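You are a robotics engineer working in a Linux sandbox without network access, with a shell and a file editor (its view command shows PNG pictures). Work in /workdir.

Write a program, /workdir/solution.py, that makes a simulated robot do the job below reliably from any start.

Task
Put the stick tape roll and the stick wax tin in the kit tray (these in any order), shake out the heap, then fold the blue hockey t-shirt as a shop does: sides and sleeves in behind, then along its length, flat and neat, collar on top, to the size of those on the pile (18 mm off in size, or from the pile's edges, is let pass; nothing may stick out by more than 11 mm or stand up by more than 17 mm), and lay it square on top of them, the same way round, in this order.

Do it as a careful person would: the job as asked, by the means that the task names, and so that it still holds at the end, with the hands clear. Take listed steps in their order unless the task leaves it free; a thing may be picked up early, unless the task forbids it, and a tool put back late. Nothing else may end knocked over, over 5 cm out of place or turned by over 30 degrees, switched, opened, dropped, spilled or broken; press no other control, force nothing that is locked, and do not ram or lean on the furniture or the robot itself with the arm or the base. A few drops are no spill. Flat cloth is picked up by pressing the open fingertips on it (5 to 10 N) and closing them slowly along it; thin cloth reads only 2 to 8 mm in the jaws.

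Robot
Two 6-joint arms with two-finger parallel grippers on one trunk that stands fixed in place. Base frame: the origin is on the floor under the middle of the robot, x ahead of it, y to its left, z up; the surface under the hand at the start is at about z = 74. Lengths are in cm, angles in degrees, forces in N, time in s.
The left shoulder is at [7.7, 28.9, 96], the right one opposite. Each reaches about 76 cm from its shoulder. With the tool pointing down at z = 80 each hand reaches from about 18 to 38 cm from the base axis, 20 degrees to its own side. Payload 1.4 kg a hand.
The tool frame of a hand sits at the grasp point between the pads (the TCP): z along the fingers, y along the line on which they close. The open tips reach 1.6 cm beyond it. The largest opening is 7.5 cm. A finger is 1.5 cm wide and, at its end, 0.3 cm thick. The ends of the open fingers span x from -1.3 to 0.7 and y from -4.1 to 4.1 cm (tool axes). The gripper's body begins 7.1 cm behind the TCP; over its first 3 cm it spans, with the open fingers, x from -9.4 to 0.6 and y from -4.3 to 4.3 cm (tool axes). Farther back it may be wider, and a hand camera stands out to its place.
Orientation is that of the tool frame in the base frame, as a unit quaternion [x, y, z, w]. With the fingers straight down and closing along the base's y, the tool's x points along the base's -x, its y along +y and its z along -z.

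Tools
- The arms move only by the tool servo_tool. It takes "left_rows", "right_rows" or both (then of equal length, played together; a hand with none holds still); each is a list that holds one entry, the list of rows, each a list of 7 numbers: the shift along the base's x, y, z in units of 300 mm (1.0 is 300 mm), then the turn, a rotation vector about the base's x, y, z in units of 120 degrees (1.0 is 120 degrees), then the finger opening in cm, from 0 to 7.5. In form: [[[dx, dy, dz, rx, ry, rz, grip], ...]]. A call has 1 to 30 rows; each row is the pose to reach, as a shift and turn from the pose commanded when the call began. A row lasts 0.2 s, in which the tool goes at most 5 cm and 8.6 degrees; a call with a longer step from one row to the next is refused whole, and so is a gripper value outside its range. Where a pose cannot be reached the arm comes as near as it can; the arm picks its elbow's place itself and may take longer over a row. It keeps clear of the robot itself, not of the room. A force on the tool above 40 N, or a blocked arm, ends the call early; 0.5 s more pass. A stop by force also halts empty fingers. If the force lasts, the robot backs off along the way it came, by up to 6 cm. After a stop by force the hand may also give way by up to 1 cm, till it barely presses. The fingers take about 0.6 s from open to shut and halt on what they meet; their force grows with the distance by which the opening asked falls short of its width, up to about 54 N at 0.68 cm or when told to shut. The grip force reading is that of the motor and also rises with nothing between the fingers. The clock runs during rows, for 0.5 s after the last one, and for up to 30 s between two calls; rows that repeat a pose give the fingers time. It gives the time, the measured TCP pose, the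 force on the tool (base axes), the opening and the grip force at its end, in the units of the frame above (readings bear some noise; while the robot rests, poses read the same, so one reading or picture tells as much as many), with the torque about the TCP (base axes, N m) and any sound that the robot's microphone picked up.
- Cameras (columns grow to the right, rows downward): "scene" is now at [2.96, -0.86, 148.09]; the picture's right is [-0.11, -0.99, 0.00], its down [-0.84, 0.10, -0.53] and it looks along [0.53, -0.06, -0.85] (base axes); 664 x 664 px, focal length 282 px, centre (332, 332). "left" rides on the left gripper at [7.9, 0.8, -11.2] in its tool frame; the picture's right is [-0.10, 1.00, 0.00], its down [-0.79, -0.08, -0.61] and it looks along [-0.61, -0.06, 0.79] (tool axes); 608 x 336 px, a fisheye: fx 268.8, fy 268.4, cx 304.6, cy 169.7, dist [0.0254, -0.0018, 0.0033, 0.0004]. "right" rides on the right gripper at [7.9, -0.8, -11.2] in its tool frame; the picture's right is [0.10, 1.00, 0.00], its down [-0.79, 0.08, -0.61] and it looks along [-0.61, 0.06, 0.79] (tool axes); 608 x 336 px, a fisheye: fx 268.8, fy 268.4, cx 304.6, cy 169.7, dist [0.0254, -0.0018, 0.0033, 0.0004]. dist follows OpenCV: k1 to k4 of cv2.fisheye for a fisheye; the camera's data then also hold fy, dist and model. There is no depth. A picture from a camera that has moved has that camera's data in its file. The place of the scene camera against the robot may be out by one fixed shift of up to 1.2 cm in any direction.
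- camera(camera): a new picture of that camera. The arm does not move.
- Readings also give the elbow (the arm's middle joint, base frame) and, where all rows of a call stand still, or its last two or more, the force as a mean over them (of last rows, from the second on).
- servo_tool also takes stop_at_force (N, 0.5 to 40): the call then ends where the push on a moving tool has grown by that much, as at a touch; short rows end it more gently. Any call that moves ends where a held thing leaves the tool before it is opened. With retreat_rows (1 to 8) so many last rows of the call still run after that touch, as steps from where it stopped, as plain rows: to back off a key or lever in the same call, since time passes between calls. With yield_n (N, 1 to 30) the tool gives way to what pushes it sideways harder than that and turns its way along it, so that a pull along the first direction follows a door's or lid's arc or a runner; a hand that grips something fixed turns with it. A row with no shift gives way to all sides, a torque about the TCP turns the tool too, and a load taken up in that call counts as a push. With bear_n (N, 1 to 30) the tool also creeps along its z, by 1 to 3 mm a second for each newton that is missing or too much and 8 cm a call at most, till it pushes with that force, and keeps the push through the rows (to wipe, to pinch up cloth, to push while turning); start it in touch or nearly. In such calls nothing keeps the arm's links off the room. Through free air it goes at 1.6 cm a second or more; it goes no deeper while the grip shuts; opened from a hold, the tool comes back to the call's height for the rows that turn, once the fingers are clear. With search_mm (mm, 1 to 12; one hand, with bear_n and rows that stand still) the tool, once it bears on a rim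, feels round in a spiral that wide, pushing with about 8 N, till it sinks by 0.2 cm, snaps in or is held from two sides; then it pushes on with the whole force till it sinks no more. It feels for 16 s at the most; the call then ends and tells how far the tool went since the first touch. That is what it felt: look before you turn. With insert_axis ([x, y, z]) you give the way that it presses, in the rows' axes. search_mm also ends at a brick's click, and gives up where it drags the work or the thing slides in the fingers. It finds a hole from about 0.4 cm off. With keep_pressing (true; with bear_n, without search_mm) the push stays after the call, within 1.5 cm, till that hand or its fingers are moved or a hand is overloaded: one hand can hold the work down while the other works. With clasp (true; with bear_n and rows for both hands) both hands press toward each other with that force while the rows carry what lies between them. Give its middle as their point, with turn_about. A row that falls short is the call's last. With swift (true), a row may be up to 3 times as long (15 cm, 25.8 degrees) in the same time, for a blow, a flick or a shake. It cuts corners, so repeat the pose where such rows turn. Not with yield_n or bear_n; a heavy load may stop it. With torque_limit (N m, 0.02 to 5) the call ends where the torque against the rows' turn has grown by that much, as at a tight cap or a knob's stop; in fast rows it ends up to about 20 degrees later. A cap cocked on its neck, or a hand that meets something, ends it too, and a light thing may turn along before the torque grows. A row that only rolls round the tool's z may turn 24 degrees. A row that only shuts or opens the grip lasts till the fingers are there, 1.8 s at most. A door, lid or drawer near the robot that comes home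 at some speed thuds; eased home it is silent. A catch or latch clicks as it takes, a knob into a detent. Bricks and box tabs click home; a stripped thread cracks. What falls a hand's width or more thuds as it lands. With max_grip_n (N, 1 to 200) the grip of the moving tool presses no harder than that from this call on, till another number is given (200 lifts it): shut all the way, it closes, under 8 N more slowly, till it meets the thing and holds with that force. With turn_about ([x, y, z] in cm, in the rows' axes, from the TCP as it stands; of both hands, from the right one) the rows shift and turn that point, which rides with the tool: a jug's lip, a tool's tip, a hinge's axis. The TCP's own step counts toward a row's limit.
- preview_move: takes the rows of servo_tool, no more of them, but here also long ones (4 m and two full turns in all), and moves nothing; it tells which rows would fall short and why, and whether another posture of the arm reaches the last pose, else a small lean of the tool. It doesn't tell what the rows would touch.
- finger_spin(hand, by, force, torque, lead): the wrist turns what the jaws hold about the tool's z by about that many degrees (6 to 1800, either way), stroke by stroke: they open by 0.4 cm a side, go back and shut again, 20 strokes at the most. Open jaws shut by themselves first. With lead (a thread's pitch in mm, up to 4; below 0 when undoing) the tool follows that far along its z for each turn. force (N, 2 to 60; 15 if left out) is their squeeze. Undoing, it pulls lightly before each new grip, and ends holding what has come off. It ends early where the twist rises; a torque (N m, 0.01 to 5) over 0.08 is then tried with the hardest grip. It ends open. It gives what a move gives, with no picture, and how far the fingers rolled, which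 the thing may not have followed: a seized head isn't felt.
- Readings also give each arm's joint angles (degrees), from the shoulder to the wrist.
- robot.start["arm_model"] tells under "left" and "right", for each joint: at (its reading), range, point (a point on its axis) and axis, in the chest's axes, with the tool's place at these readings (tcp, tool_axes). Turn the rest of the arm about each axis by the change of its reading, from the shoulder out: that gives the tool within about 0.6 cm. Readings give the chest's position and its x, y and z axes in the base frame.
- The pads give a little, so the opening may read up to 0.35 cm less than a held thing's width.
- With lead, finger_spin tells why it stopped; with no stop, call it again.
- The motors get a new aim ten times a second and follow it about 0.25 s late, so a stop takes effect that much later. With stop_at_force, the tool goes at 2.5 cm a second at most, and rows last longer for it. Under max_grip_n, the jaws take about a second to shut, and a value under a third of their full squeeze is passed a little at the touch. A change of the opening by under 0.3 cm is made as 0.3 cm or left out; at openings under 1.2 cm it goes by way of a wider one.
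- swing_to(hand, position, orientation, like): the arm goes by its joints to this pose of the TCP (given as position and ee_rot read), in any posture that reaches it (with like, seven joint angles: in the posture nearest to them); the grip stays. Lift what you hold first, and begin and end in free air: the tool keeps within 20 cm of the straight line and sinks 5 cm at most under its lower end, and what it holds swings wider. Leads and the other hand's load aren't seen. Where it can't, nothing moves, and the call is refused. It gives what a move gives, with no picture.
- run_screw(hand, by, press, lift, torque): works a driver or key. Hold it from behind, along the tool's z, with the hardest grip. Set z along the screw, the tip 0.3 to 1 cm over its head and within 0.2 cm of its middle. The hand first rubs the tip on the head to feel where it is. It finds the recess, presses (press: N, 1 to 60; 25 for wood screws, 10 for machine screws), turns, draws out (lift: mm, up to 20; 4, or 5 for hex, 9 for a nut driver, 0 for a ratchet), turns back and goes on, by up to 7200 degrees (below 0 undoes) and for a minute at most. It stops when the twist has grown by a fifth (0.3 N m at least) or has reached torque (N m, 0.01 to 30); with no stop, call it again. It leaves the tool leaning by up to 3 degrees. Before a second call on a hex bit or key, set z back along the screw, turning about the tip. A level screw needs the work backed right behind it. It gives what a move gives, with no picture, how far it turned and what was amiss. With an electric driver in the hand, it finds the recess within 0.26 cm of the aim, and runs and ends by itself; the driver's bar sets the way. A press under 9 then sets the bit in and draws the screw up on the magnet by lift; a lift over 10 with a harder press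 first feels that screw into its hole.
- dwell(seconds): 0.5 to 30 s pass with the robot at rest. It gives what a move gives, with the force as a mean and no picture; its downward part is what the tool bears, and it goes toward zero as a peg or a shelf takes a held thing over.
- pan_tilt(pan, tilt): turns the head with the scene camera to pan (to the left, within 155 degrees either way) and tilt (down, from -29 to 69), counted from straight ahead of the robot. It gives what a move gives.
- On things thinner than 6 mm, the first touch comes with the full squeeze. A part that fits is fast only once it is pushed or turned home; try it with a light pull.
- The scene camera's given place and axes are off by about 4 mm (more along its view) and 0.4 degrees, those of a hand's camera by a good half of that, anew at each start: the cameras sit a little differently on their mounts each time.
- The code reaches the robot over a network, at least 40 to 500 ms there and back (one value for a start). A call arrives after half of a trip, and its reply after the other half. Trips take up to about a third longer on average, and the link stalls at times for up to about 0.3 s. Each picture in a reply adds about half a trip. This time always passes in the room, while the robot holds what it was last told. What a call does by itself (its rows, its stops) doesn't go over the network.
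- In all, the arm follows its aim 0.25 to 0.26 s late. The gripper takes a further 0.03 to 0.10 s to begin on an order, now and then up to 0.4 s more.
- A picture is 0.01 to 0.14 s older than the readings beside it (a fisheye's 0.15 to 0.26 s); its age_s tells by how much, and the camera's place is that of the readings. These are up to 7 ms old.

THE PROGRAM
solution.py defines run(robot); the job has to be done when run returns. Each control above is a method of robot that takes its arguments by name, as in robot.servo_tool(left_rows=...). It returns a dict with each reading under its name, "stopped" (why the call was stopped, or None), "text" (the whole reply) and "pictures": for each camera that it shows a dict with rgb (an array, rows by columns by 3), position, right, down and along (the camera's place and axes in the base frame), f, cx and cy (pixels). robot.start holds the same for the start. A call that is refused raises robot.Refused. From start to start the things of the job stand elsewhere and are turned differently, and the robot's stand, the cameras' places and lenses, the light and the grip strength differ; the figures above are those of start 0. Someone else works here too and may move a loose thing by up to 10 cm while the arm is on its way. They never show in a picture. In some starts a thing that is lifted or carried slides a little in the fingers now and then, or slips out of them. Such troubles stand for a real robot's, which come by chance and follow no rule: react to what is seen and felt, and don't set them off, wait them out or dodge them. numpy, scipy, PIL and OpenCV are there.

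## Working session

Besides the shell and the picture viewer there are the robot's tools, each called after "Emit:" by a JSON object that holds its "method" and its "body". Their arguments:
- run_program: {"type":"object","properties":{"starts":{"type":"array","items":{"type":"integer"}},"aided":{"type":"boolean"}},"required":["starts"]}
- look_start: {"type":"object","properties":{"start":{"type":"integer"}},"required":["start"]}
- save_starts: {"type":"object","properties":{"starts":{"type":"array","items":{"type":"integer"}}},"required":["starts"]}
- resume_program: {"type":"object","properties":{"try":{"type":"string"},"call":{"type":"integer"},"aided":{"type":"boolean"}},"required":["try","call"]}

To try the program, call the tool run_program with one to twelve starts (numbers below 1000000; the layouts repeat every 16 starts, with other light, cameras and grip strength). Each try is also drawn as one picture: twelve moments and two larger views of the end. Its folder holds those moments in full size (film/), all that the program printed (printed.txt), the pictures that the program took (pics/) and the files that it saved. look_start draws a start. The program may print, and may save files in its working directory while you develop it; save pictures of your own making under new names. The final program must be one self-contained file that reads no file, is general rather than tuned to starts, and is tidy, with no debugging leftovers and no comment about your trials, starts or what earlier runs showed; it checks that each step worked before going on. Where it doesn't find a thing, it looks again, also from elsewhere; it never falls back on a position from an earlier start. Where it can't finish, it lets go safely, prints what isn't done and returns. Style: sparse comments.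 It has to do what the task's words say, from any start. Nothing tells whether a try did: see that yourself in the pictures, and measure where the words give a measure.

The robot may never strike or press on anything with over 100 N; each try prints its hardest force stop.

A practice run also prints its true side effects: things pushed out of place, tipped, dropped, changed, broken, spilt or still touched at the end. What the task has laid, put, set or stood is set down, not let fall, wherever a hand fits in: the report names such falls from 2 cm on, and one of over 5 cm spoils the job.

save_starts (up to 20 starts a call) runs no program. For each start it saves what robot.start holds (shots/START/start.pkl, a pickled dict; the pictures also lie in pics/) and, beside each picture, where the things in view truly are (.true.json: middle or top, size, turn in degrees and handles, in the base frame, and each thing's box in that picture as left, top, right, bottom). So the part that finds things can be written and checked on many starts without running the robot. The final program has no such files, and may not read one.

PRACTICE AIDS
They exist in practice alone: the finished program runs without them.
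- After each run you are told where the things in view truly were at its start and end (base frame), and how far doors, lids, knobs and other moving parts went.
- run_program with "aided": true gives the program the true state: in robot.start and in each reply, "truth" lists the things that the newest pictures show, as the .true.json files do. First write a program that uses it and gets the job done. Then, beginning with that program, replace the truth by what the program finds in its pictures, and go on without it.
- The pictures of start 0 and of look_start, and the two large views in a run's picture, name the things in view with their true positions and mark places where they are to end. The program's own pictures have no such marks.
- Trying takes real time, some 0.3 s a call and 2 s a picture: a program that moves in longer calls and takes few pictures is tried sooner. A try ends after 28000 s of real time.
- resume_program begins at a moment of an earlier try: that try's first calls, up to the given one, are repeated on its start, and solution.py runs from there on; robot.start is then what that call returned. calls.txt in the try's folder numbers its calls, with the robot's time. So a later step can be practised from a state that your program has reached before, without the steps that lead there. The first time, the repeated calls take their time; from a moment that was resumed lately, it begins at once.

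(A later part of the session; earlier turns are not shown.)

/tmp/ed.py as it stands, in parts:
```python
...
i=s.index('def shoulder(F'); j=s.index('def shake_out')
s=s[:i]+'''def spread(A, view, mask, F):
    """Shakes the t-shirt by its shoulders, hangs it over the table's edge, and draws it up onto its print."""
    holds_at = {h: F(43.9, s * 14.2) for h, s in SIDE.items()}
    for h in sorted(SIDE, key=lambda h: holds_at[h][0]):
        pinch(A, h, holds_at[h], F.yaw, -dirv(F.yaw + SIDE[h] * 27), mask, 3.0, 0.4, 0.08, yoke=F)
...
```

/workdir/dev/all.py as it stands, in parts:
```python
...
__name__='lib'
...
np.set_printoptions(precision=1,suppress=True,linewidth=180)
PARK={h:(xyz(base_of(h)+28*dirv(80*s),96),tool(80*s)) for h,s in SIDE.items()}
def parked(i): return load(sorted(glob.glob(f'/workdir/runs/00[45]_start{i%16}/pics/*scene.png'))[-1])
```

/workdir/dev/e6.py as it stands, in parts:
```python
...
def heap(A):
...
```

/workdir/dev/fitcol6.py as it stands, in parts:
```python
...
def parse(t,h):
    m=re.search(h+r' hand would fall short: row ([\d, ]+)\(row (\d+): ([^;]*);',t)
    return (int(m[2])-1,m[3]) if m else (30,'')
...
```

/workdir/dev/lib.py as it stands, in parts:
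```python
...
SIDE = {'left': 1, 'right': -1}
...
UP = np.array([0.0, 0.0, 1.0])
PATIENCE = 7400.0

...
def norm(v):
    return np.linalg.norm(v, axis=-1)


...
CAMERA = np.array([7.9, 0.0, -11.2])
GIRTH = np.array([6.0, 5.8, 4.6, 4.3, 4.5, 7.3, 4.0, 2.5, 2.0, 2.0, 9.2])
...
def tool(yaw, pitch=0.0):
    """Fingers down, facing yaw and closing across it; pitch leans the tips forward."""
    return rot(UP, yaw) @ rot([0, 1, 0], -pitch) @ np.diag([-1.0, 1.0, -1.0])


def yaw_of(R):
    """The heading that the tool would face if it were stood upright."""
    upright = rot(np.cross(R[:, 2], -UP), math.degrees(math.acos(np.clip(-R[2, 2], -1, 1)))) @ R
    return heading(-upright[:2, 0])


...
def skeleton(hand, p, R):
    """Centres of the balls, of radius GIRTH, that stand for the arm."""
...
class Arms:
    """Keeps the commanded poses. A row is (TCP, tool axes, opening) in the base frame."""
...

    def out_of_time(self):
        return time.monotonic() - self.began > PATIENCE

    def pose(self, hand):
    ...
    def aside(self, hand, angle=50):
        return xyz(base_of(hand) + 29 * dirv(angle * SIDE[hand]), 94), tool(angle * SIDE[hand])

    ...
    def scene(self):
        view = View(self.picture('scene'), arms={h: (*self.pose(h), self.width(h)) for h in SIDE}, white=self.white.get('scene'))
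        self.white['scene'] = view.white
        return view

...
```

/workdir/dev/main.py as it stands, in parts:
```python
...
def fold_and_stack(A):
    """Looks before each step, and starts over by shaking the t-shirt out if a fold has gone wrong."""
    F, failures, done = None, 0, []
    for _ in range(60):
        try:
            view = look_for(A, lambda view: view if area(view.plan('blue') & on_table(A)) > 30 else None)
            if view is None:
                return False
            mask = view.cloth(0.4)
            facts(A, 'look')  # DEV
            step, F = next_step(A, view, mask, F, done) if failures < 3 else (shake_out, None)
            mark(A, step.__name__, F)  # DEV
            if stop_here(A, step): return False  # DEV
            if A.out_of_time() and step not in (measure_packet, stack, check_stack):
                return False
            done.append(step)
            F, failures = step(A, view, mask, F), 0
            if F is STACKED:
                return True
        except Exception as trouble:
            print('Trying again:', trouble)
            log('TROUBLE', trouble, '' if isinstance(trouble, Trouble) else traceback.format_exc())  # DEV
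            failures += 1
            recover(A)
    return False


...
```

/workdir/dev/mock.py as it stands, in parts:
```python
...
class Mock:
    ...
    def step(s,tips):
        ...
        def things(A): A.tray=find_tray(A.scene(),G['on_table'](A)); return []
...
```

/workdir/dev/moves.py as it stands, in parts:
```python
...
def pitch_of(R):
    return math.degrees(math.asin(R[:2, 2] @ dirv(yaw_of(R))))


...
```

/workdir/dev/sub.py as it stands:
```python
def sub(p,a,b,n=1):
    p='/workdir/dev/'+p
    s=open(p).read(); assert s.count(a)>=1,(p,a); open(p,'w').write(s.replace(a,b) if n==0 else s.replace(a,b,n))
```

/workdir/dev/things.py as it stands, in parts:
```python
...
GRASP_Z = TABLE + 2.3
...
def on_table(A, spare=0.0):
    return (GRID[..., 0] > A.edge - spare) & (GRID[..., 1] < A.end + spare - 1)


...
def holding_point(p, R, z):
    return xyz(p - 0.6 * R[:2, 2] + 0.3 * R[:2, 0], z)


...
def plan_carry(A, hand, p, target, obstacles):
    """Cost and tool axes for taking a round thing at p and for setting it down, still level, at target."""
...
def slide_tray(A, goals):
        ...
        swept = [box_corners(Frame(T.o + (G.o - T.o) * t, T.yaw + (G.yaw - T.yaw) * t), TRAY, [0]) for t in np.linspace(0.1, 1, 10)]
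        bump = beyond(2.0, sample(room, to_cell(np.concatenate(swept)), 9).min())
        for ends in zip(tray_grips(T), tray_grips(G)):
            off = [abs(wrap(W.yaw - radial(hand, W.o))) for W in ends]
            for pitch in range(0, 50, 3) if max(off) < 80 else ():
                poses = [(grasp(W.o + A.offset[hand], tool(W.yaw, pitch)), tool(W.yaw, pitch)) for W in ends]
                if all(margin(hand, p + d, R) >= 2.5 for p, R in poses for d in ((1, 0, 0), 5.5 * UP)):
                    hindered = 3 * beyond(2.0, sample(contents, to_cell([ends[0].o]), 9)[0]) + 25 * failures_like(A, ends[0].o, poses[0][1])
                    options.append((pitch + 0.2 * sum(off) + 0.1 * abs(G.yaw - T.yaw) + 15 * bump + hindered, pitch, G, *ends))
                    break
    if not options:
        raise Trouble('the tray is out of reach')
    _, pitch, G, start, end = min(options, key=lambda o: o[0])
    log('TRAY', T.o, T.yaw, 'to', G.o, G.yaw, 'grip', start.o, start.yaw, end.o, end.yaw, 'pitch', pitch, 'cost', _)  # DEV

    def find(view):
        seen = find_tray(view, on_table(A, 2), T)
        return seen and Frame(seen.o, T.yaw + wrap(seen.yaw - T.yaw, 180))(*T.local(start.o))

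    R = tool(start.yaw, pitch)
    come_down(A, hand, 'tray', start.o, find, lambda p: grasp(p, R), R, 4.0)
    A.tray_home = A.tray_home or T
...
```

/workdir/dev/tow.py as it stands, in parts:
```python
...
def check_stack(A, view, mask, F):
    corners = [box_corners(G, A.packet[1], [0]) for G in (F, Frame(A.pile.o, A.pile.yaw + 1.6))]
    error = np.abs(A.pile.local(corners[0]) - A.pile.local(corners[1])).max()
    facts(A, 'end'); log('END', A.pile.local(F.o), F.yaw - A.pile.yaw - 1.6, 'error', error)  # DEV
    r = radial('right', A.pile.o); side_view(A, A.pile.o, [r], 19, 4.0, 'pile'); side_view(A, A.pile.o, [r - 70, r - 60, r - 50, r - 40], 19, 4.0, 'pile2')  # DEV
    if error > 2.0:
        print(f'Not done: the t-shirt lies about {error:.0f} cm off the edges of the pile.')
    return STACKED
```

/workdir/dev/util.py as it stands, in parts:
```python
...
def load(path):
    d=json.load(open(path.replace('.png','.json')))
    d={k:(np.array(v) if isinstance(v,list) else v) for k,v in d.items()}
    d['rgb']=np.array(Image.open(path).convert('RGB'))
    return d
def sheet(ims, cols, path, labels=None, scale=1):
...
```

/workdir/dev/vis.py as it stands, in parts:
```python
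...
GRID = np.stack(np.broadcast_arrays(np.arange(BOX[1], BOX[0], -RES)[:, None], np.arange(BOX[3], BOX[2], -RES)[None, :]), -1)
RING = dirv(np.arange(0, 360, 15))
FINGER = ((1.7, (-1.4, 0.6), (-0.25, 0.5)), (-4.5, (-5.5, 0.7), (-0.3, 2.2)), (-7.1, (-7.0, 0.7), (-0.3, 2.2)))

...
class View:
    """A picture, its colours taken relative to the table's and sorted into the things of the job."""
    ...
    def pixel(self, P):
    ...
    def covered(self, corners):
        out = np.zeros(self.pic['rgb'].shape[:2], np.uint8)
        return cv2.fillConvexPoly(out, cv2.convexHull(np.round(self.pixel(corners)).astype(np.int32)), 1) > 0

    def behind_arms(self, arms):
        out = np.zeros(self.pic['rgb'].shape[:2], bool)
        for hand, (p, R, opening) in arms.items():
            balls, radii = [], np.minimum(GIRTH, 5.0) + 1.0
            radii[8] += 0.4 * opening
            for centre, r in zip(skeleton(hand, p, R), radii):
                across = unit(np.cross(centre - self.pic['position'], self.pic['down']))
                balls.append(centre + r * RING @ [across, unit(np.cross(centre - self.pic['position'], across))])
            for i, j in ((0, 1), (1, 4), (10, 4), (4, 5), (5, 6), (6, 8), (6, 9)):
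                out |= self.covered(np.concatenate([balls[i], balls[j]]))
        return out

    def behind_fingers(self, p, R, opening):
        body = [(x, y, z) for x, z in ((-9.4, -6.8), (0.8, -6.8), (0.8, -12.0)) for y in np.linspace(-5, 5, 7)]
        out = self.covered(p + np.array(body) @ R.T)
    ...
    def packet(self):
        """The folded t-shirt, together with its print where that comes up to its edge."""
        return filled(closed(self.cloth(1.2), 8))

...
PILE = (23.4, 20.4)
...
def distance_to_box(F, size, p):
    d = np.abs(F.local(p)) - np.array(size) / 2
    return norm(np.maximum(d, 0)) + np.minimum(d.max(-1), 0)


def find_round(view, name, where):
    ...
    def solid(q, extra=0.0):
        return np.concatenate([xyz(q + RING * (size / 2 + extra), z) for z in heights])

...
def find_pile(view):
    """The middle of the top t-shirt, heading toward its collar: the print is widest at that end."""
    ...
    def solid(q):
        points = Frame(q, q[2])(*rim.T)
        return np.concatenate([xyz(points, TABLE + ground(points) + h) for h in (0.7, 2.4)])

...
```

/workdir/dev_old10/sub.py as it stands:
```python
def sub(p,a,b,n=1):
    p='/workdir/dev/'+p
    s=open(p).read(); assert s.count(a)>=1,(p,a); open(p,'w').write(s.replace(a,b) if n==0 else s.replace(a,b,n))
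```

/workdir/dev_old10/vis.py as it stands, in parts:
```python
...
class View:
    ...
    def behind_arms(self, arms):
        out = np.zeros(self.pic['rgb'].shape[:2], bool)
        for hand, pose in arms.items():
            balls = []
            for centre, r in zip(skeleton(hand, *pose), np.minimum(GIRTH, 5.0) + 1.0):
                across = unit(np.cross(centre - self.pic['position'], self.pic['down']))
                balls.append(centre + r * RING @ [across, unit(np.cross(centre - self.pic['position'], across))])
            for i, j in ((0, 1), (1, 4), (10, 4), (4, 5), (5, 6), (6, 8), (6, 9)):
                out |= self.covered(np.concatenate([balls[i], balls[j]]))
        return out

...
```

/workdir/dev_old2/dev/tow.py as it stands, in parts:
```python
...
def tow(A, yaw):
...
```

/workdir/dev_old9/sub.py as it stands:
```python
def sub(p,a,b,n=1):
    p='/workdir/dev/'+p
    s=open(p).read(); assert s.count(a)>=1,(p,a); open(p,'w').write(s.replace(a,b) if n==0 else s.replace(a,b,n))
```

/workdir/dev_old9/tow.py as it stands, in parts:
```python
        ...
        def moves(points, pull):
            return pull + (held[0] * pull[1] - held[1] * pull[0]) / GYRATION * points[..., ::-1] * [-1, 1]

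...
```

```bash
cd /workdir; cat /tmp/a.py; grep -m3 -E 'pile' runs/029_start52/log.txt | cut -c1-200; python3 -c "import pyflakes" ; cat > dev/final.sh <<'E'
#!/bin/bash
cd /workdir/dev; cat lib.py vis.py things.py moves.py fold.py heap.py tow.py main.py | grep -v '# DEV' > ../solution.py
python3 - <<'P'
import ast,builtins,re,symtable
src=open('/workdir/solution.py').read(); tree=ast.parse(src)
top=symtable.symtable(src,'s','exec'); names={s.get_name() for s in top.get_symbols() if s.is_assigned() or s.is_imported() or s.is_namespace()}
def walk(t):
    for s in t.get_symbols():
        if s.is_global() and s.is_referenced() and s.get_name() not in names and not hasattr(builtins,s.get_name()): print('UNDEFINED',t.get_name(),s.get_name())
        if t.get_type()=='function' and s.is_local() and not s.is_referenced() and not s.is_parameter() and s.get_name()!='_' and len(re.findall(r'\b'+re.escape(s.get_name())+r'\b',ast.get_source_segment(src,next((n for n in ast.walk(tree) if isinstance(n,ast.FunctionDef) and n.name==t.get_name() and n.lineno==t.get_lineno()),tree)) or 'x x'))==1: print('unused local',t.get_name(),s.get_name())
    for c in t.get_children(): walk(c)
walk(top)
for n in names|{f.name for c in tree.body if isinstance(c,ast.ClassDef) for f in c.body if isinstance(f,ast.FunctionDef)}:
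    if len(re.findall(r'\b'+n+r'\b',src))<2: print('unused',n)
print(len(src.splitlines()),'lines; longest',max(map(len,src.splitlines())))
P
E
chmod +x dev/final.sh; dev/final.sh; grep -n '#' solution.py | grep -v -- '-----'; sed -n 1,138p dev/mock.py | head -150
```

```text
import os,re,glob
os.environ['MODS']='lib vis things moves fold heap tow dbg'
exec(open('/workdir/dev/all.py').read())
p=load('/workdir/runs/029_start52/pics/012_scene.png')
class A: edge=24.5; end=59.75
arms={h:Arms.aside(None,h,50) for h in SIDE}
v=View(p,arms=arms)
print(v.white, find_round(v,'tape roll',on_table(A,-0.5)))
im=p['rgb'].copy(); im2=im.copy(); im2[v.masks['dark']]=(255,0,255); im2[~v.masks['seen']]//=2
sheet([im,im2],2,'/workdir/v/a.png',['',''])
name='tape roll'; where=on_table(A,-0.5)
colour, size = ROUND[name]; view=v
heights = (TABLE, ROUND_TOP)
mask = view.plan(colour, ROUND_TOP - 0.6) & where
def solid(q, extra=0.0):
    return np.concatenate([xyz(q + RING * (size / 2 + extra), z) for z in heights])
for m in blobs(opened(filled(closed(mask, 4)), 2)):
    inside = filled(closed(view.masks[colour] & view.covered(solid(GRID[m].mean(0), 3.0)), 3))
    q, cover = view.fit_solid(inside, solid, GRID[m].mean(0), (0.5, 0.5))
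    around = inside[view.covered(solid(q, 2.0)) & ~view.covered(solid(q, 0.8))]
    print(GRID[m].mean(0), area(m) / (math.pi * size ** 2 / 4), q, cover, around.sum() / max(len(around), 1))
unused local slide_tray end
unused __call__
unused run
2054 lines; longest 140
"""Rough stand-in: one-layer PBD cloth without self contact, drawn into synthetic pictures."""
exec(open('/workdir/dev/all.py').read().replace("__name__='lib'","_main=__name__; __name__='lib'"))
import pickle, runpy, shutil
from matplotlib_free import inside_poly
class Refused(Exception): pass
H=2.0
def mesh():
    rim=through([*SHIRT,SHIRT[0]],0.1); idx={}; P=[]; tris=[]; quads=[]
    def pt(i,j):
        if (i,j) not in idx:
            p=np.array([i*H,j*H*1.014])
            if not inside_poly(p,SHIRT): p=rim[norm(rim-p).argmin()]
            idx[i,j]=len(P); P.append(p)
        return idx[i,j]
    for i in range(26):
        for j in range(-15,15):
            if inside_poly(np.array([(i+.5)*H,(j+.5)*H*1.014]),SHIRT):
                q=[pt(i,j),pt(i+1,j),pt(i+1,j+1),pt(i,j+1)]; quads.append(q); tris+=[q[:3],[q[0],q[2],q[3]]]
    E={}
    for q in quads:
        for k in range(4): E[tuple(sorted((q[k],q[(k+1)%4])))]=(1,0.6)
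        E[tuple(sorted((q[0],q[2])))]=(0.6,0.1); E[tuple(sorted((q[1],q[3])))]=(0.6,0.1)
    for (i,j),k in idx.items():
        for o in ((i+2,j),(i,j+2)):
            if o in idx and ((i+o[0])//2,(j+o[1])//2) in idx: E[k,idx[o]]=(0.5,0.002)
    P=np.array(P); cols=[]
    for (a,b),k in E.items():
        for used,l in cols:
            if a not in used and b not in used: break
        else: used,l=set(),[]; cols.append((used,l))
        used|={a,b}; l.append((a,b,norm(P[a]-P[b]),*k))
    return P,np.array(tris),[(c[:,0].astype(int),c[:,1].astype(int),c[:,2],c[:,3]/2,c[:,4]/2) for c in (np.array(l) for _,l in cols)]
UV,TRI,COLS=mesh()
tc=UV[TRI].mean(1); PRINT=((abs(tc[:,0]-37.5)<1.6)&(abs(tc[:,1])<6))|((abs(tc[:,0]-32)<4)&(abs(tc[:,1])<1.5))
MARK=[norm(UV-p).argmin() for p in ((0,-18.25),(0,18.25),(38.6,27.4),(38.6,-27.4),(48.4,0))]
class Mock:
    Refused=Refused
    def __init__(s,i):
        s.rng=np.random.default_rng(i); s.start=pickle.load(open(f'/workdir/shots/{i%16}/start.pkl','rb')); s.t=0; s.n=0
        s.st={h:[np.array(s.start[h+'_position']),Rot.from_quat(s.start[h+'_ee_rot']).as_matrix(),7.5] for h in SIDE}
        s.cam=parked(i); V=View(s.cam,arms=PARK); s.E=find_table(V)[0]-1; s.pile=find_pile(V); s.tray=find_tray(V,(GRID[...,0]>s.E)&(GRID[...,1]<44)); s.wall=None
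        m=V.cloth(0.4); F,r=fit_shirt(m); s.hold={}; s.force={h:0 for h in SIDE}
        s.shift=np.r_[s.rng.normal(0,0.6,2),0]
        s.X=F(*UV.T,0.2); s.V=0*s.X; s.order=np.zeros(len(UV)); s.awake=0
        if r>1:
            c=GRID[m].mean(0); X=np.c_[UV-[25,0],0*UV[:,0]]@Rot.random(random_state=i).as_matrix().T
            s.X=X*0.0+xyz(c,TABLE+30)+X; k=s.rng.integers(len(UV)); s.hold['x']=([k],np.zeros((1,3)))
            for z in [*[135]*8,*np.linspace(135,76,25)]: s.awake=2; s.step({'x':xyz(c+s.rng.normal(0,1.2,2),z)})
            del s.hold['x']; s.awake=4
            for _ in range(4): s.step({})
    def step(s,tips):
        if s.hold: s.awake=3
        if s.awake<=0: return
        s.awake-=1; N=50; dt=0.2/N; X,V=s.X,s.V
        goals=[(np.array(ix),X[ix].copy(),tips[h]+off) for h,(ix,off) in s.hold.items()]
        w=np.ones(len(X))
        for ix,_,_ in goals: w[ix]=0
        W=[(w[a]/np.maximum(w[a]+w[b],1)*2,w[b]/np.maximum(w[a]+w[b],1)*2) for a,b,*_ in COLS]
        for k in range(N):
            V[:,2]-=500*dt; X0=X; X=X+V*dt
            for ix,a,b in goals: X[ix]=a+(b-a)*(k+1)/N
            for (a,b,L,ks,kc),(wa,wb) in zip(COLS,W):
                d=X[b]-X[a]; n=np.sqrt((d*d).sum(1))+1e-9; e=1-L/n; e*=np.where(e>0,ks,kc)
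                X[a]+=d*(e*wa)[:,None]; X[b]-=d*(e*wb)[:,None]
            l=np.abs(s.pile.local(X)); g=TABLE+0.2+PILE_TOP*np.clip(np.minimum(PILE[0]/2+1-l[:,0],PILE[1]/2+1-l[:,1])/1.0,0,1)
            pen=np.where((X[:,0]>s.E)&(X0[:,2]>TABLE-0.5),g-X[:,2],0).clip(0)*w
            X[:,2]+=pen; d=X[:,:2]-X0[:,:2]; X[:,:2]-=d*np.minimum(1,0.45*np.minimum(pen,0.05)/(norm(d)+1e-9))[:,None]
            side=(X[:,0]>s.E)&(X0[:,2]<=TABLE-0.5)&(X[:,2]<TABLE)&(X[:,2]>TABLE-4); X[side,0]=s.E
            X[:,2]=X[:,2].clip(0); V=(X-X0)/dt*0.97; V[:,2]=np.where(pen>0.05,0,V[:,2])
        s.X,s.V=X,V; up=X[:,2]>g+1.2; s.order[up]=s.t+X[up,2]*0.01
    def rep(s,stopped=None):
        X=s.X.round(1); r={'stopped':stopped,'clock':s.t,'pictures':{},'text':'','truth':[dict(name='blue',own_corners=X[MARK[:4]].tolist(),neck=X[MARK[4]].tolist(),top_z=X[:,2].max())]}
        for h,(p,R,g) in s.st.items():
            r[h+'_position']=p.round(2).tolist(); r[h+'_ee_rot']=Rot.from_matrix(R).as_quat().tolist(); r[h+'_width']=g if g>0 else 0.35*(h in s.hold or (h=='left' and s.wall is not None)); r[h+'_ft_force']=[0,0,s.force[h]]; r[h+'_grasp_force']=50 if g==0 else 0
        return r
    def servo_tool(s,**k):
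        hs=[h for h in SIDE if h+'_rows' in k]; n=len(k[hs[0]+'_rows'][0]); assert 1<=n<=30; m=3 if k.get('swift') else 1
        base={h:list(s.st[h]) for h in hs}
        for h in hs:
            s.force[h]=k.get('bear_n',0)
            if k.get('bear_n',0)>1:
                p,R,_=base[h]; tip=p+TIP*R[:,2]; z=TABLE+0.3+PILE_TOP*(distance_to_box(s.pile,PILE,tip)<=0); s.st[h][0]=base[h][0]=p+(-UP*(tip[2]-z) if 'insert_axis' in k else R[:,2]*(tip[2]-z)/-R[2,2])
        for j in range(n):
            for h in hs:
                r=k[h+'_rows'][0][j]; p0,R0,_=base[h]; pp,RR,g=s.st[h]
                p=p0+np.array(r[:3])*30; R=Rot.from_rotvec(np.radians(np.array(r[3:6])*120)).as_matrix()@R0
                assert norm(p-pp)<=5*m and np.degrees(norm(turn_between(RR,R)))<=8.6*m
                q=ik(h,p,R)[0]; dq=np.abs(q-ik(h,pp,RR)[0]).max()
                if margin(h,p,R)<-1 or dq>35*m: print(f'  t={s.t:.0f} {h} row {j}/{n} margin {margin(h,p,R):.1f} p',p,'q',q.round(),'dq',round(dq))
                cam=p+R@CAMERA
                if cam[0]>s.E and cam[2]<TABLE+2.5+3.3*(distance_to_box(s.tray,TRAY,cam)<2)+4*(distance_to_box(s.pile,PILE,cam)<2): print(f'  t={s.t:.0f} {h} camera low',cam)
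                s.st[h]=[p,R,r[6]]; tip=pp+TIP*RR[:,2]
                if h=='left' and r[6]>0: s.wall=None
                if h=='left' and s.wall is not None: W=Frame(p+TIP*R[:,2],yaw_of(R)); s.tray=Frame(W(*s.wall[0]),W.yaw+s.wall[1])
                if h=='left' and r[6]==0 and g>0 and abs(distance_to_box(s.tray,TRAY,tip))<1.8 and tip[2]<TABLE+3: W=Frame(tip,yaw_of(RR)); s.wall=(W.local(s.tray.o),s.tray.yaw-W.yaw)
                elif r[6]==0 and g>0:
                    d=(s.X-tip)@RR; ix=np.where((abs(d[:,0])<1.3)&(abs(d[:,1])<2.0)&(abs(s.X[:,2]-tip[2])<3))[0]
                    if len(ix): s.hold[h]=(ix,(s.X[ix]-tip)*[0.9,0.9,0])
                elif r[6]>0 and 'bear_n' in k and norm((p-pp)[:2])>0.2 and h not in s.hold:
                    ix=np.arange(len(s.X)) if len(hs)==1 else np.where(norm((s.X-tip)[:,:2])<6)[0]; s.hold[h]=(ix,s.X[ix]-tip)
                if r[6]>0 and h in s.hold and 'bear_n' in k: s.hold[h]=(s.hold[h][0],s.hold[h][1]@rot(UP,wrap(yaw_of(R)-yaw_of(RR))).T)
                elif r[6]>0 and 'bear_n' not in k: s.hold.pop(h,None)
            gap=gap_between(*[s.st[h] for h in SIDE])
            if gap<1: print(f'  t={s.t:.0f} arms gap {gap:.1f}',*[s.st[h][0] for h in SIDE])
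            s.t+=0.2; s.step({h:p+TIP*R[:,2] for h,(p,R,g) in s.st.items()})
            if 'stop_at_force' in k and len(s.hold)==2:
                a,b=(s.hold[h][0] for h in SIDE)
                if norm(s.X[a].mean(0)-s.X[b].mean(0))>1.04*norm(UV[a][:,None]-UV[b]).min()+1: return s.rep('force')
        for _ in range(3): s.t+=0.2; s.step({h:p+TIP*R[:,2] for h,(p,R,g) in s.st.items()})
        return s.rep()
    def dwell(s,seconds): s.t+=seconds; return s.rep()
    def pan_tilt(s,**k): return s.rep()
    def camera(s,camera):
        if camera=='scene': pic=dict(s.cam); true=dict(pic,position=pic['position']+s.shift)
        else:
            p,R,g=s.st[camera]; pic=dict(s.start['pictures'][camera]); p0,R0=hand_pose(pic,camera)
            pic.update({k:R@R0.T@pic[k] for k in ('right','down','along')},position=p+R@R0.T@(pic['position']-p0)); true=pic
        V=View.__new__(View); V.pic=true; img=np.full(pic['rgb'].shape,(70,55,45),np.uint8)
        def poly(P,c,step=None):
            P=through([*P,P[0]],step) if step else P
            cv2.fillPoly(img,[np.round(V.pixel(P)*8).astype(np.int32)],c,cv2.LINE_8,3)
        poly(np.array([(s.E,70,74),(110,70,74),(110,-120,74),(s.E,-120,74.)]),(200,200,196),2)
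        for F,size,hs,c in ((s.tray,TRAY,(0,3.5),(220,190,30)),(s.pile,PILE,(0,2),(110,110,115)),(s.pile,PILE,(2.5,3.8),(160,35,35))): img[V.covered(box_corners(F,size,hs))]=c
        for a,size in ((4,(3,12)),(-2,(9,3))): img[V.covered(box_corners(Frame(s.pile(a,0),s.pile.yaw),size,(4.1,4.1)))]=230
        T=s.X[TRI]; nrm=np.cross(T[:,1]-T[:,0],T[:,2]-T[:,0]); front=(nrm*(true['position']-T[:,0])).sum(1)<0; o=s.order[TRI].mean(1)
        rank=o.argsort().argsort()/len(o); px=np.round(V.pixel(T)*8).astype(np.int32)
        for i in np.argsort(o+1e3*np.maximum(T[:,:,2].mean(1)-80,0)):
            if T[i,0,2]>TABLE-0.5 or T[i,0,0]<s.E: cv2.fillConvexPoly(img,px[i],(225,225,225) if front[i] and PRINT[i] else tuple(int(c*(0.85+0.25*front[i]+0.1*rank[i])) for c in (60,100,170)),cv2.LINE_8,3)
        img[V.behind_arms({h:s.st[h][:2] for h in SIDE}) if camera=='scene' else grown(V.behind_fingers(*s.st[camera])&(V.covered(np.array([p+R@v for v in ((-15,-9,2),(-15,9,2),(2,-9,2),(2,9,2),(-9,-9,-9),(-9,9,-9))]))),-3)]=60
        pic['rgb']=img; s.n+=1; f=f'pics/{s.n:03d}_{camera}'
        Image.fromarray(img).save(f+'.png'); json.dump({k:(v.tolist() if isinstance(v,np.ndarray) else v) for k,v in pic.items() if k!='rgb'},open(f+'.json','w'))
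        r=s.rep(); r['pictures']={camera:pic}; return r
if _main=='__main__':
    for i in map(int,sys.argv[1:]):
        d=f'/workdir/runs/mock_start{i}'; shutil.rmtree(d,True); os.makedirs(d+'/pics'); os.chdir(d)
        g=runpy.run_path('/workdir/solution.py'); G=g['run'].__globals__; m=Mock(i)
        def things(A): A.tray=find_tray(A.scene(),G['on_table'](A)); return []
        G['OPT']['hint']=getattr(m,'G',None); G['stow_both']=things; t=time.time(); g['run'](m); print('start',i,'time',round(m.t),'real',round(time.time()-t))Traceback (most recent call last):
  File "<string>", line 1, in <module>
    import pyflakes
ModuleNotFoundError: No module named 'pyflakes'
```

```bash
cd /workdir/dev; python3 - <<'E'
from sub import sub
sub('mock.py',"V.behind_arms({h:s.st[h][:2] for h in SIDE})","V.behind_arms({h:(*s.st[h][:2],0) for h in SIDE})")
sub('mock.py',"G['OPT']['hint']=getattr(m,'G',None); ","")
sub('all.py',"tool(80*s)) for h","tool(80*s),7.5) for h")
sub('things.py',"_, pitch, G, start, end = min(options, key=lambda o: o[0])","_, pitch, G, start = min(options, key=lambda o: o[0])")
sub('things.py',"+ hindered, pitch, G, *ends))","+ hindered, pitch, G, ends[0]))")
sub('things.py',"start.o, start.yaw, end.o, end.yaw, 'pitch'","start.o, start.yaw, 'pitch'")
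E
./final.sh; cd /workdir
cat > /tmp/b.py <<'E'
import os,re,glob
os.environ['MODS']='lib vis things moves fold heap tow dbg'
exec(open('/workdir/dev/all.py').read())
log=lambda *a: None
class A: edge=24.5; end=59.75; failed=[]; offset={h:np.zeros(2) for h in SIDE}
arms={h:(*Arms.aside(None,h,50),7.5) for h in SIDE}
for f in sorted(glob.glob('/workdir/runs/029_start52/pics/*scene.png'))[1:12]:
    v=View(load(f),arms=arms); A.pile=find_pile(v) or A.pile
    where = on_table(A, -0.5) & (A.pile is None or distance_to_box(A.pile, PILE, GRID) > 2)
    print(f[-14:], A.pile.o, find_round(v,'tape roll',on_table(A,-0.5)), find_round(v,'tape roll',where), find_round(v,'wax tin',where))
for k in range(3):
    c,take,put=plan_carry(A,'left',np.array([29.2,16.8]),np.array([58.,16.8]),np.zeros(GRID.shape[:2],bool)|(norm(GRID-[40,-20])<10))
    print(c,yaw_of(take),pitch_of(take),holding_point(np.array([29.2,16.8]),take,GRASP_Z)+take@CAMERA); A.failed.append((np.array([29.2,16.8]),take))
E
python3 /tmp/b.py; (timeout 100 python3 dev/mock.py 7 > /tmp/m7.txt 2>&1 & timeout 100 python3 dev/mock.py 5 > /tmp/m5.txt 2>&1; wait); tail -n 12 /tmp/m7.txt /tmp/m5.txt | cut -c1-200
```

```text
unused run
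unused __call__
2054 lines; longest 140
/003_scene.png [ 43.8 -64.3] [46.2 32.1] [46.2 32.1] [29.2 16.8]
/005_scene.png [ 43.8 -64.3] [ 49.4 -81.1] [ 49.3 -81. ] [29.2 16.8]
/008_scene.png [ 43.8 -64.3] [46.3 32.1] [46.3 32.1] [29.3 16.8]
/011_scene.png [ 43.8 -64.3] [ 49.5 -81.1] [ 49.6 -81.1] [29.2 16.7]
/012_scene.png [ 43.8 -64.3] [ 49.5 -81.1] [ 49.6 -81.1] [29.2 16.8]
/013_scene.png [ 43.8 -64.3] [ 49.5 -81.1] [ 49.5 -81.1] [29.2 16.8]
/014_scene.png [ 43.8 -64.3] [ 49.5 -81.1] [ 49.5 -81.2] [29.2 16.8]
/020_scene.png [ 43.8 -64.3] [46.1 32.1] [ 49.8 -81. ] [29.2 16.7]
/021_scene.png [ 43.8 -64.3] [46.4 32.1] [ 49.7 -81. ] [29.2 16.7]
/022_scene.png [ 43.8 -64.3] [46.4 32.1] [ 49.7 -80.9] [29.2 16.8]
/023_scene.png [ 43.8 -64.3] [46.3 32.2] [ 49.7 -81. ] [29.2 16.8]
1.95 -44.63838368815135 14.999999999999998 [21.4 24.5 85.1]
2.8499999999999996 -74.63838368815136 14.999999999999998 [26.3 27.4 85.1]
3.75 -104.63838368815135 14.999999999999998 [32.  27.4 85.1]
==> /tmp/m7.txt <==

==> /tmp/m5.txt <==
```

```bash
cd /workdir; (timeout 280 python3 -u dev/mock.py 7 > /tmp/m7.txt 2>&1 &) ; ls runs/mock_start7/pics | wc -l; ls runs/mock_start5/pics | wc -l; cat > /tmp/c.py <<'E'
import os,re,glob
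os.environ['MODS']='lib vis things moves fold heap tow dbg'
exec(open('/workdir/dev/all.py').read())
p=load('/workdir/runs/029_start52/pics/012_scene.png')
arms={h:(*Arms.aside(None,h,50),7.5) for h in SIDE}
v=View(p,arms=arms)
im=p['rgb'].copy(); im2=im.copy(); im2[v.masks['dark']]=(255,0,255); im2[~v.masks['seen']]//=2
u,w=v.pixel(np.array([49.5,-81,76.])).astype(int); cv2.circle(im2,(int(u),int(w)),12,(0,255,0),1)
sheet([cv2.resize(i[200:480,380:664],None,fx=2,fy=2) for i in (im,im2)],2,'/workdir/v/c.png',['',''])
E
python3 /tmp/c.py
```

```text
170
180
```

View /workdir/v/c.png

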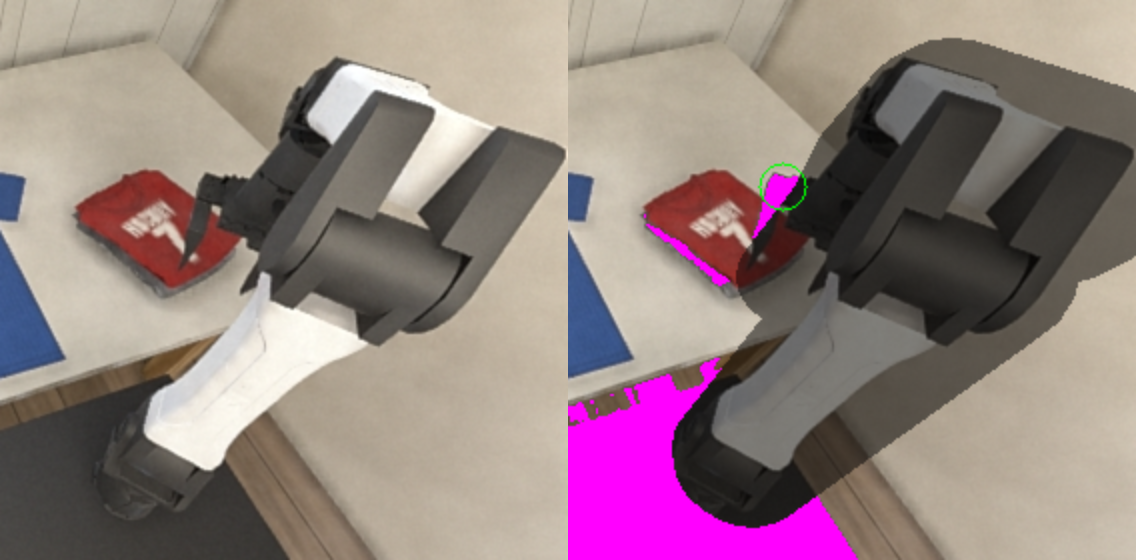

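```bash
cd /workdir/dev; python3 - <<'E'
from sub import sub
sub('vis.py','''            balls, radii = [], np.minimum(GIRTH, 5.0) + 1.0
            radii[8] += 0.4 * opening
            for centre, r in zip(skeleton(hand, p, R), radii):
''','''            balls = []
            for centre, r in zip(skeleton(hand, p, R), np.minimum(GIRTH, 5.0) + 1.0):
''')
sub('vis.py','''                out |= self.covered(np.concatenate([balls[i], balls[j]]))
''','''                out |= self.covered(np.concatenate([balls[i], balls[j]]))
            if opening > 1:
                jaws = [(x, s * (opening / 2 + t), z) for s in (-1, 1) for x in (-3, 2) for t, z in ((1.2, 2), (3.6, -4), (3.6, -9))]
                out |= self.covered(p + np.array(jaws) @ R.T)
''')
E
./final.sh; cd /workdir; python3 /tmp/b.py; python3 /tmp/c.py; cat /tmp/m7.txt | cut -c1-200
```

```text
unused run
unused __call__
2056 lines; longest 140
/003_scene.png [ 44.  -64.4] [46.2 32.1] [46.2 32.1] [29.2 16.8]
/005_scene.png [ 44.  -64.4] [46.4 32.1] [46.4 32.1] [29.2 16.8]
/008_scene.png [ 44. -64.] [46.3 32.1] [46.3 32.1] [29.3 16.8]
/011_scene.png [ 44. -64.] [46.3 32.1] [46.3 32.1] [29.2 16.7]
/012_scene.png [ 44. -64.] [ 49.9 -81.6] [ 49.9 -81.6] [29.2 16.8]
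/013_scene.png [ 44. -64.] [ 49.8 -81.6] [ 49.8 -81.6] [29.2 16.8]
/014_scene.png [ 44. -64.] [ 49.9 -81.8] [ 49.9 -81.8] [29.2 16.8]
/020_scene.png [ 44. -64.] [ 50.1 -81.5] [ 50.1 -81.5] [29.2 16.7]
/021_scene.png [ 44. -64.] [ 50.2 -81.7] [ 50.2 -81.7] [29.2 16.7]
/022_scene.png [ 44. -64.] [ 50.2 -81.7] [ 50.2 -81.7] [29.2 16.8]
/023_scene.png [ 44. -64.] [ 50.2 -81.7] [ 50.2 -81.7] [29.2 16.8]
1.95 -44.63838368815135 14.999999999999998 [21.4 24.5 85.1]
2.8499999999999996 -74.63838368815136 14.999999999999998 [26.3 27.4 85.1]
3.75 -104.63838368815135 14.999999999999998 [32.  27.4 85.1]
```

View /workdir/v/c.png

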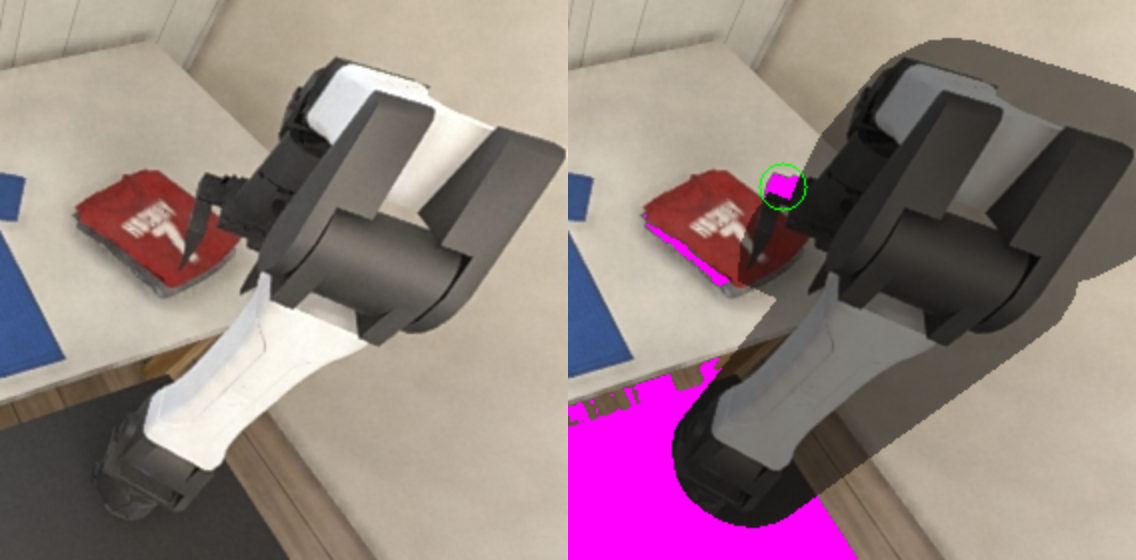

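```bash
cd /workdir/dev; python3 - <<'E'
from sub import sub
sub('vis.py','''                jaws = [(x, s * (opening / 2 + t), z) for s in (-1, 1) for x in (-3, 2) for t, z in ((1.2, 2), (3.6, -4), (3.6, -9))]
''','''                jaws = [(x, s * (opening / 2 + t), z) for s in (-1, 1) for x, t, z in ((0, 1.2, 2), (2, 3.6, -9), (-9.5, 3.6, -9), (-8, 3.6, -4))]
''')
sub('vis.py','''            around = inside[view.covered(solid(q, 2.0)) & ~view.covered(solid(q, 0.8))]
            found.append((cover - around.sum() / max(len(around), 1), tuple(q)))
    if found and max(found)[0] > 0.45:
        return np.array(max(found)[1])
''','''            around = view.covered(solid(q, 2.0)) & ~view.covered(solid(q, 0.8))
            alike, hidden = ((part & around).sum() / max(around.sum(), 1) for part in (inside, ~view.masks['seen']))
            found += [(cover - alike - hidden, tuple(q))] if cover - alike > 0.45 else []
    if found:
        return np.array(max(found)[1])
''')
E
./final.sh; cd /workdir; python3 /tmp/b.py | head -11; cat /tmp/m7.txt | cut -c1-200; ls runs/mock_start7/pics | wc -l; cat dev/t_things.py
```

```text
unused run
unused __call__
2057 lines; longest 146
/003_scene.png [ 44.  -64.4] [46.2 32.1] [46.2 32.1] [29.2 16.8]
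/005_scene.png [ 44.  -64.4] [46.4 32.1] [46.4 32.1] [29.2 16.8]
/008_scene.png [ 44. -64.] [46.3 32.1] [46.3 32.1] [29.3 16.8]
/011_scene.png [ 44. -64.] [46.3 32.1] [46.3 32.1] [29.2 16.8]
/012_scene.png [ 44. -64.] [46.1 32.1] [46.1 32.1] [29.2 16.8]
/013_scene.png [ 44. -64.] [46.4 32.1] [46.4 32.1] [29.2 16.8]
/014_scene.png [ 44. -64.] [46.3 32.2] [46.3 32.2] [29.2 16.8]
/020_scene.png [ 44. -64.] [46.1 32.1] [46.1 32.1] [29.2 16.7]
/021_scene.png [ 44. -64.] [46.4 32.1] [46.4 32.1] [29.2 16.7]
/022_scene.png [ 44. -64.] [46.4 32.1] [46.4 32.1] [29.2 16.8]
/023_scene.png [ 44. -64.] [46.3 32.2] [46.3 32.2] [29.2 16.8]
72
exec(open('/workdir/dev/all.py').read())
np.set_printoptions(precision=1,suppress=True)
for i in range(16):
    V=View(load(sorted(glob.glob(f'/workdir/runs/00[45]_start{i}/pics/*scene.png'))[-1])); T=truth0(i); e=find_edge(V)
    print(i,[None if (p:=find_round(V,n,edge=e)) is None else p-T.get('stick '+n,{'centre':[0,0]})['centre'][:2] for n in ROUND],find_tray(V,edge=e),e)
for i in (0,1,5,6,8,10,11,13,15):
    fs=sorted(glob.glob(f'/workdir/runs/008_start{i}/pics/*.png')); T=truth0(i); out=[]
    for f in [f for f in fs if '/000' not in f][:12]:
        p=load(f); h=f.split('_')[-1][:-4]
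        if h=='scene': V=View(p); e=find_edge(V) if not out else e; near={n:None for n in ROUND}; last={n:find_round(V,n,None,e) for n in ROUND}
        else: V=View(p,hand_pose(p,h),7.5); near={n:last[n] for n in ROUND}
        out.append(h[0]+':'+'/'.join('-' if (q:=find_round(V,n,near[n],e)) is None else '%.0f,%.0f'%tuple(q) for n in ROUND))
    print(i,*out)
```

```bash
cd /workdir; for d in runs/02[3489]_start*; do if grep -q '^END' $d/log.txt; then echo "$d $(grep -E '^(TOW 0|TRIM|END)' $d/log.txt | sed -e 's/guess.*seen/seen/' -e 's/cover.*//' | tr '\n' '|') $(grep -A0 'PTS end' $d/log.txt | sed 's/.*top/top/')"; fi; done | cut -c1-260; cat /tmp/m7.txt | cut -c1-200; ls runs/mock_start7/pics | wc -l
```

```text
runs/023_start1 TOW 0 seen [ 0.4 -0.6] -3.5 |END [3.4 0.8] -4.88 0.57| top 81.9
--
top 81.9
runs/023_start12 TOW 0 seen [0.5 0.1] -2.13 |TRIM [-0.  -0.6] seen [0.2 0. ] -4.0 |TRIM [ 0.5 -0.6] seen [ 0.8 -0.4] 1.44 |TRIM [-0.9  0. ] seen [-0.  -0.5] -0.44 |END [-0.  -0.5] -0.94 0.82| top 81.6
--
top 81.6
runs/023_start15 TOW 0 seen [ 1.8 -1.5] -4.75 |TRIM [-0.7 -0.3] seen [ 1.6 -1.5] -6.5 |TRIM [-0.3 -0.5] seen [ 1.3 -2.3] -6.5 |END [ 3.8 -1.8] -8.88 0.66| top 81.7
--
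top 81.5
runs/023_start2 TOW 0 seen [-0.5  0.5] -2.75 |TRIM [ 0.9 -0.4] seen [-0.6  0.1] -1.94 |TRIM [ 0.8 -0. ] seen [-0.5  0.1] 0.44 |END [0.3 0.2] -0.31 0.78| top 81.6
--
top 81.3
runs/023_start3 TOW 0 seen [0.1 0.9] -0.19 |TRIM [-0.2 -0.7] seen [0.1 0.9] -1.63 |TRIM [-0.1 -0.9] seen [-0.4  0.6] -0.38 |END [-0.2  0.9] -4.88 0.76| top 81.9
--
top 81.2
runs/023_start4 TOW 0 seen [-1.   0.3] -2.13 |TRIM [ 1.1 -0. ] seen [-1.   0.3] -2.25 |TRIM [ 1.1 -0.1] seen [-1.1  0.1] -0.56 |TRIM [0.9 0.3] seen [-1.1 -0.2] 0.56 |END [0.8 0. ] 1.94 0.78| top 82.3
--
top 82.2
runs/028_start36 TOW 0 seen [-1.6  0.4] 1.62 |END [-0.5  0.7] -0.38 error 0.81 tug 0.68 [-10.1   7.8] [-0.1 -0.2]| top 81.7
runs/028_start44 TOW 0 seen [1.4 0.6] -2.38 |TRIM [-0.5 -1.4] seen [0.3 0.4] -5.06 |TRIM [ 0.7 -1.1] seen [-0.3 -0.1] -2.56 |END [-0.4 -0.1] -0.5 error 0.5 tug 0.35 [-10.5  -2.6] [ 0.1 -0.1]| top 81.5
runs/028_start71 TOW 0 seen [ 2.9 -1.2] -8.5 |TRIM [-2.  -0.6] seen [ 1.4 -2.1] -6.44 |END [-1.4 -1.7] -8.81 error 3.81 tug 2.88 [-10.2  -7.5] [ 1.5 -1.6]|END [-1.8 -2.3] -7.06 error 4.02 tug 3.27 [-10.2  -7.5] [ 1.2 -1.1]|END [-2.2 -2.3] -7.69 error 4.18 tug 
--
top 81.9
--
top 82.0
--
top 82.1
runs/029_start23 TOW 0 seen [-0.4  1.1] 0.75 |END [-1.2  1.4] -2.05 error 1.8| top 81.6
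runs/029_start35 TOW 0 seen [-2.1 -1.1] 9.75 |TRIM [-0.6  0.5] seen [-2.7 -0.5] 5.24 |END [-2.9 -0.4] 4.55 error 3.82| top 82.4
runs/029_start47 TOW 0 seen [ 1.4 -1.8] 2.12 |TRIM [-0.9  0.7] seen [ 1.5 -1.9] 3.22 |TRIM [-1.6  1.2] seen [ 0.4 -1.3] -3.78 |END [ 0.9 -1.4] -1.59 error 1.7| top 81.8
runs/029_start57 TOW 0 seen [-0.8  1.3] -3.5 |TRIM [ 0.5 -0.9] seen [-0.8  0.6] -0.75 |TRIM [ 0.4 -0.6] seen [-0.8  0.5] 0.5 |END [-1.1  0.7] -0.63 error 1.19| top 81.8
126
```

```bash
cd /workdir/dev; pkill -f mock.py; python3 - <<'E'
from sub import sub
sub('lib.py','PATIENCE = 7400.0','PATIENCE = 8200.0')
sub('main.py','''            done.append(step)
''','''            done.append(step)
            print(f"{A.last['clock']:.0f} s:", step.__name__.replace('_', ' '))
''')
sub('tow.py','''    if error > 2.0:
        print(f'Not done: the t-shirt lies about {error:.0f} cm off the edges of the pile.')
''','''    if error > 2.0:
        print(f'Not done: the t-shirt lies about {error:.1f} cm off the edges of the pile.')
    if np.abs(A.packet[1] - PILE).max() > 2.0:
        print('Not done: the t-shirt is folded to {:.1f} by {:.1f} cm, not to the size of the pile.'.format(*A.packet[1]))
''')
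sub('vis.py','''                jaws = [(x, s * (opening / 2 + t), z) for s in (-1, 1) for x, t, z in ((0, 1.2, 2), (2, 3.6, -9), (-9.5, 3.6, -9), (-8, 3.6, -4))]
                out |= self.covered(p + np.array(jaws) @ R.T)
''','''                out |= self.covered(p + np.array([(x, s * (opening / 2 + t), z) for s in (-1, 1) for x, t, z in JAW]) @ R.T)
''')
sub('vis.py','''FINGER = (''','''JAW = ((0, 1.2, 2), (2, 3.6, -9), (-9.5, 3.6, -9), (-8, 3.6, -4))
FINGER = (''')
sub('lib.py','''    def out_of_time(self):
''','''    def out_of_time(self):
        """PATIENCE is in seconds of real time."""
''')
E
./final.sh; cd /workdir; (timeout 150 python3 -u dev/mock.py 7 > /tmp/m7.txt 2>&1 & timeout 150 python3 -u dev/mock.py 5 > /tmp/m5.txt 2>&1; wait); tail -n 30 /tmp/m7.txt /tmp/m5.txt | cut -c1-200
```

```text
unused run
unused __call__
2061 lines; longest 140
==> /tmp/m7.txt <==
6 s: fold first side
37 s: fold second side
65 s: fold strip
78 s: shake out
92 s: shake out
193 s: spread
292 s: shake out
365 s: spread
463 s: shake out
538 s: spread
607 s: shake out
809 s: spread

==> /tmp/m5.txt <==
5 s: shake out
23 s: shake out
Trying again: no corner has come out
49 s: shake out
Trying again: no corner has come out
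76 s: shake out
201 s: spread
Trying again: the cloth is out of reach
213 s: spread
Trying again: the cloth is out of reach
225 s: spread
Trying again: the cloth is out of reach
237 s: shake out
338 s: spread
406 s: shake out
480 s: spread
548 s: lay again
582 s: spread
679 s: lay again
715 s: spread
812 s: shake out
```

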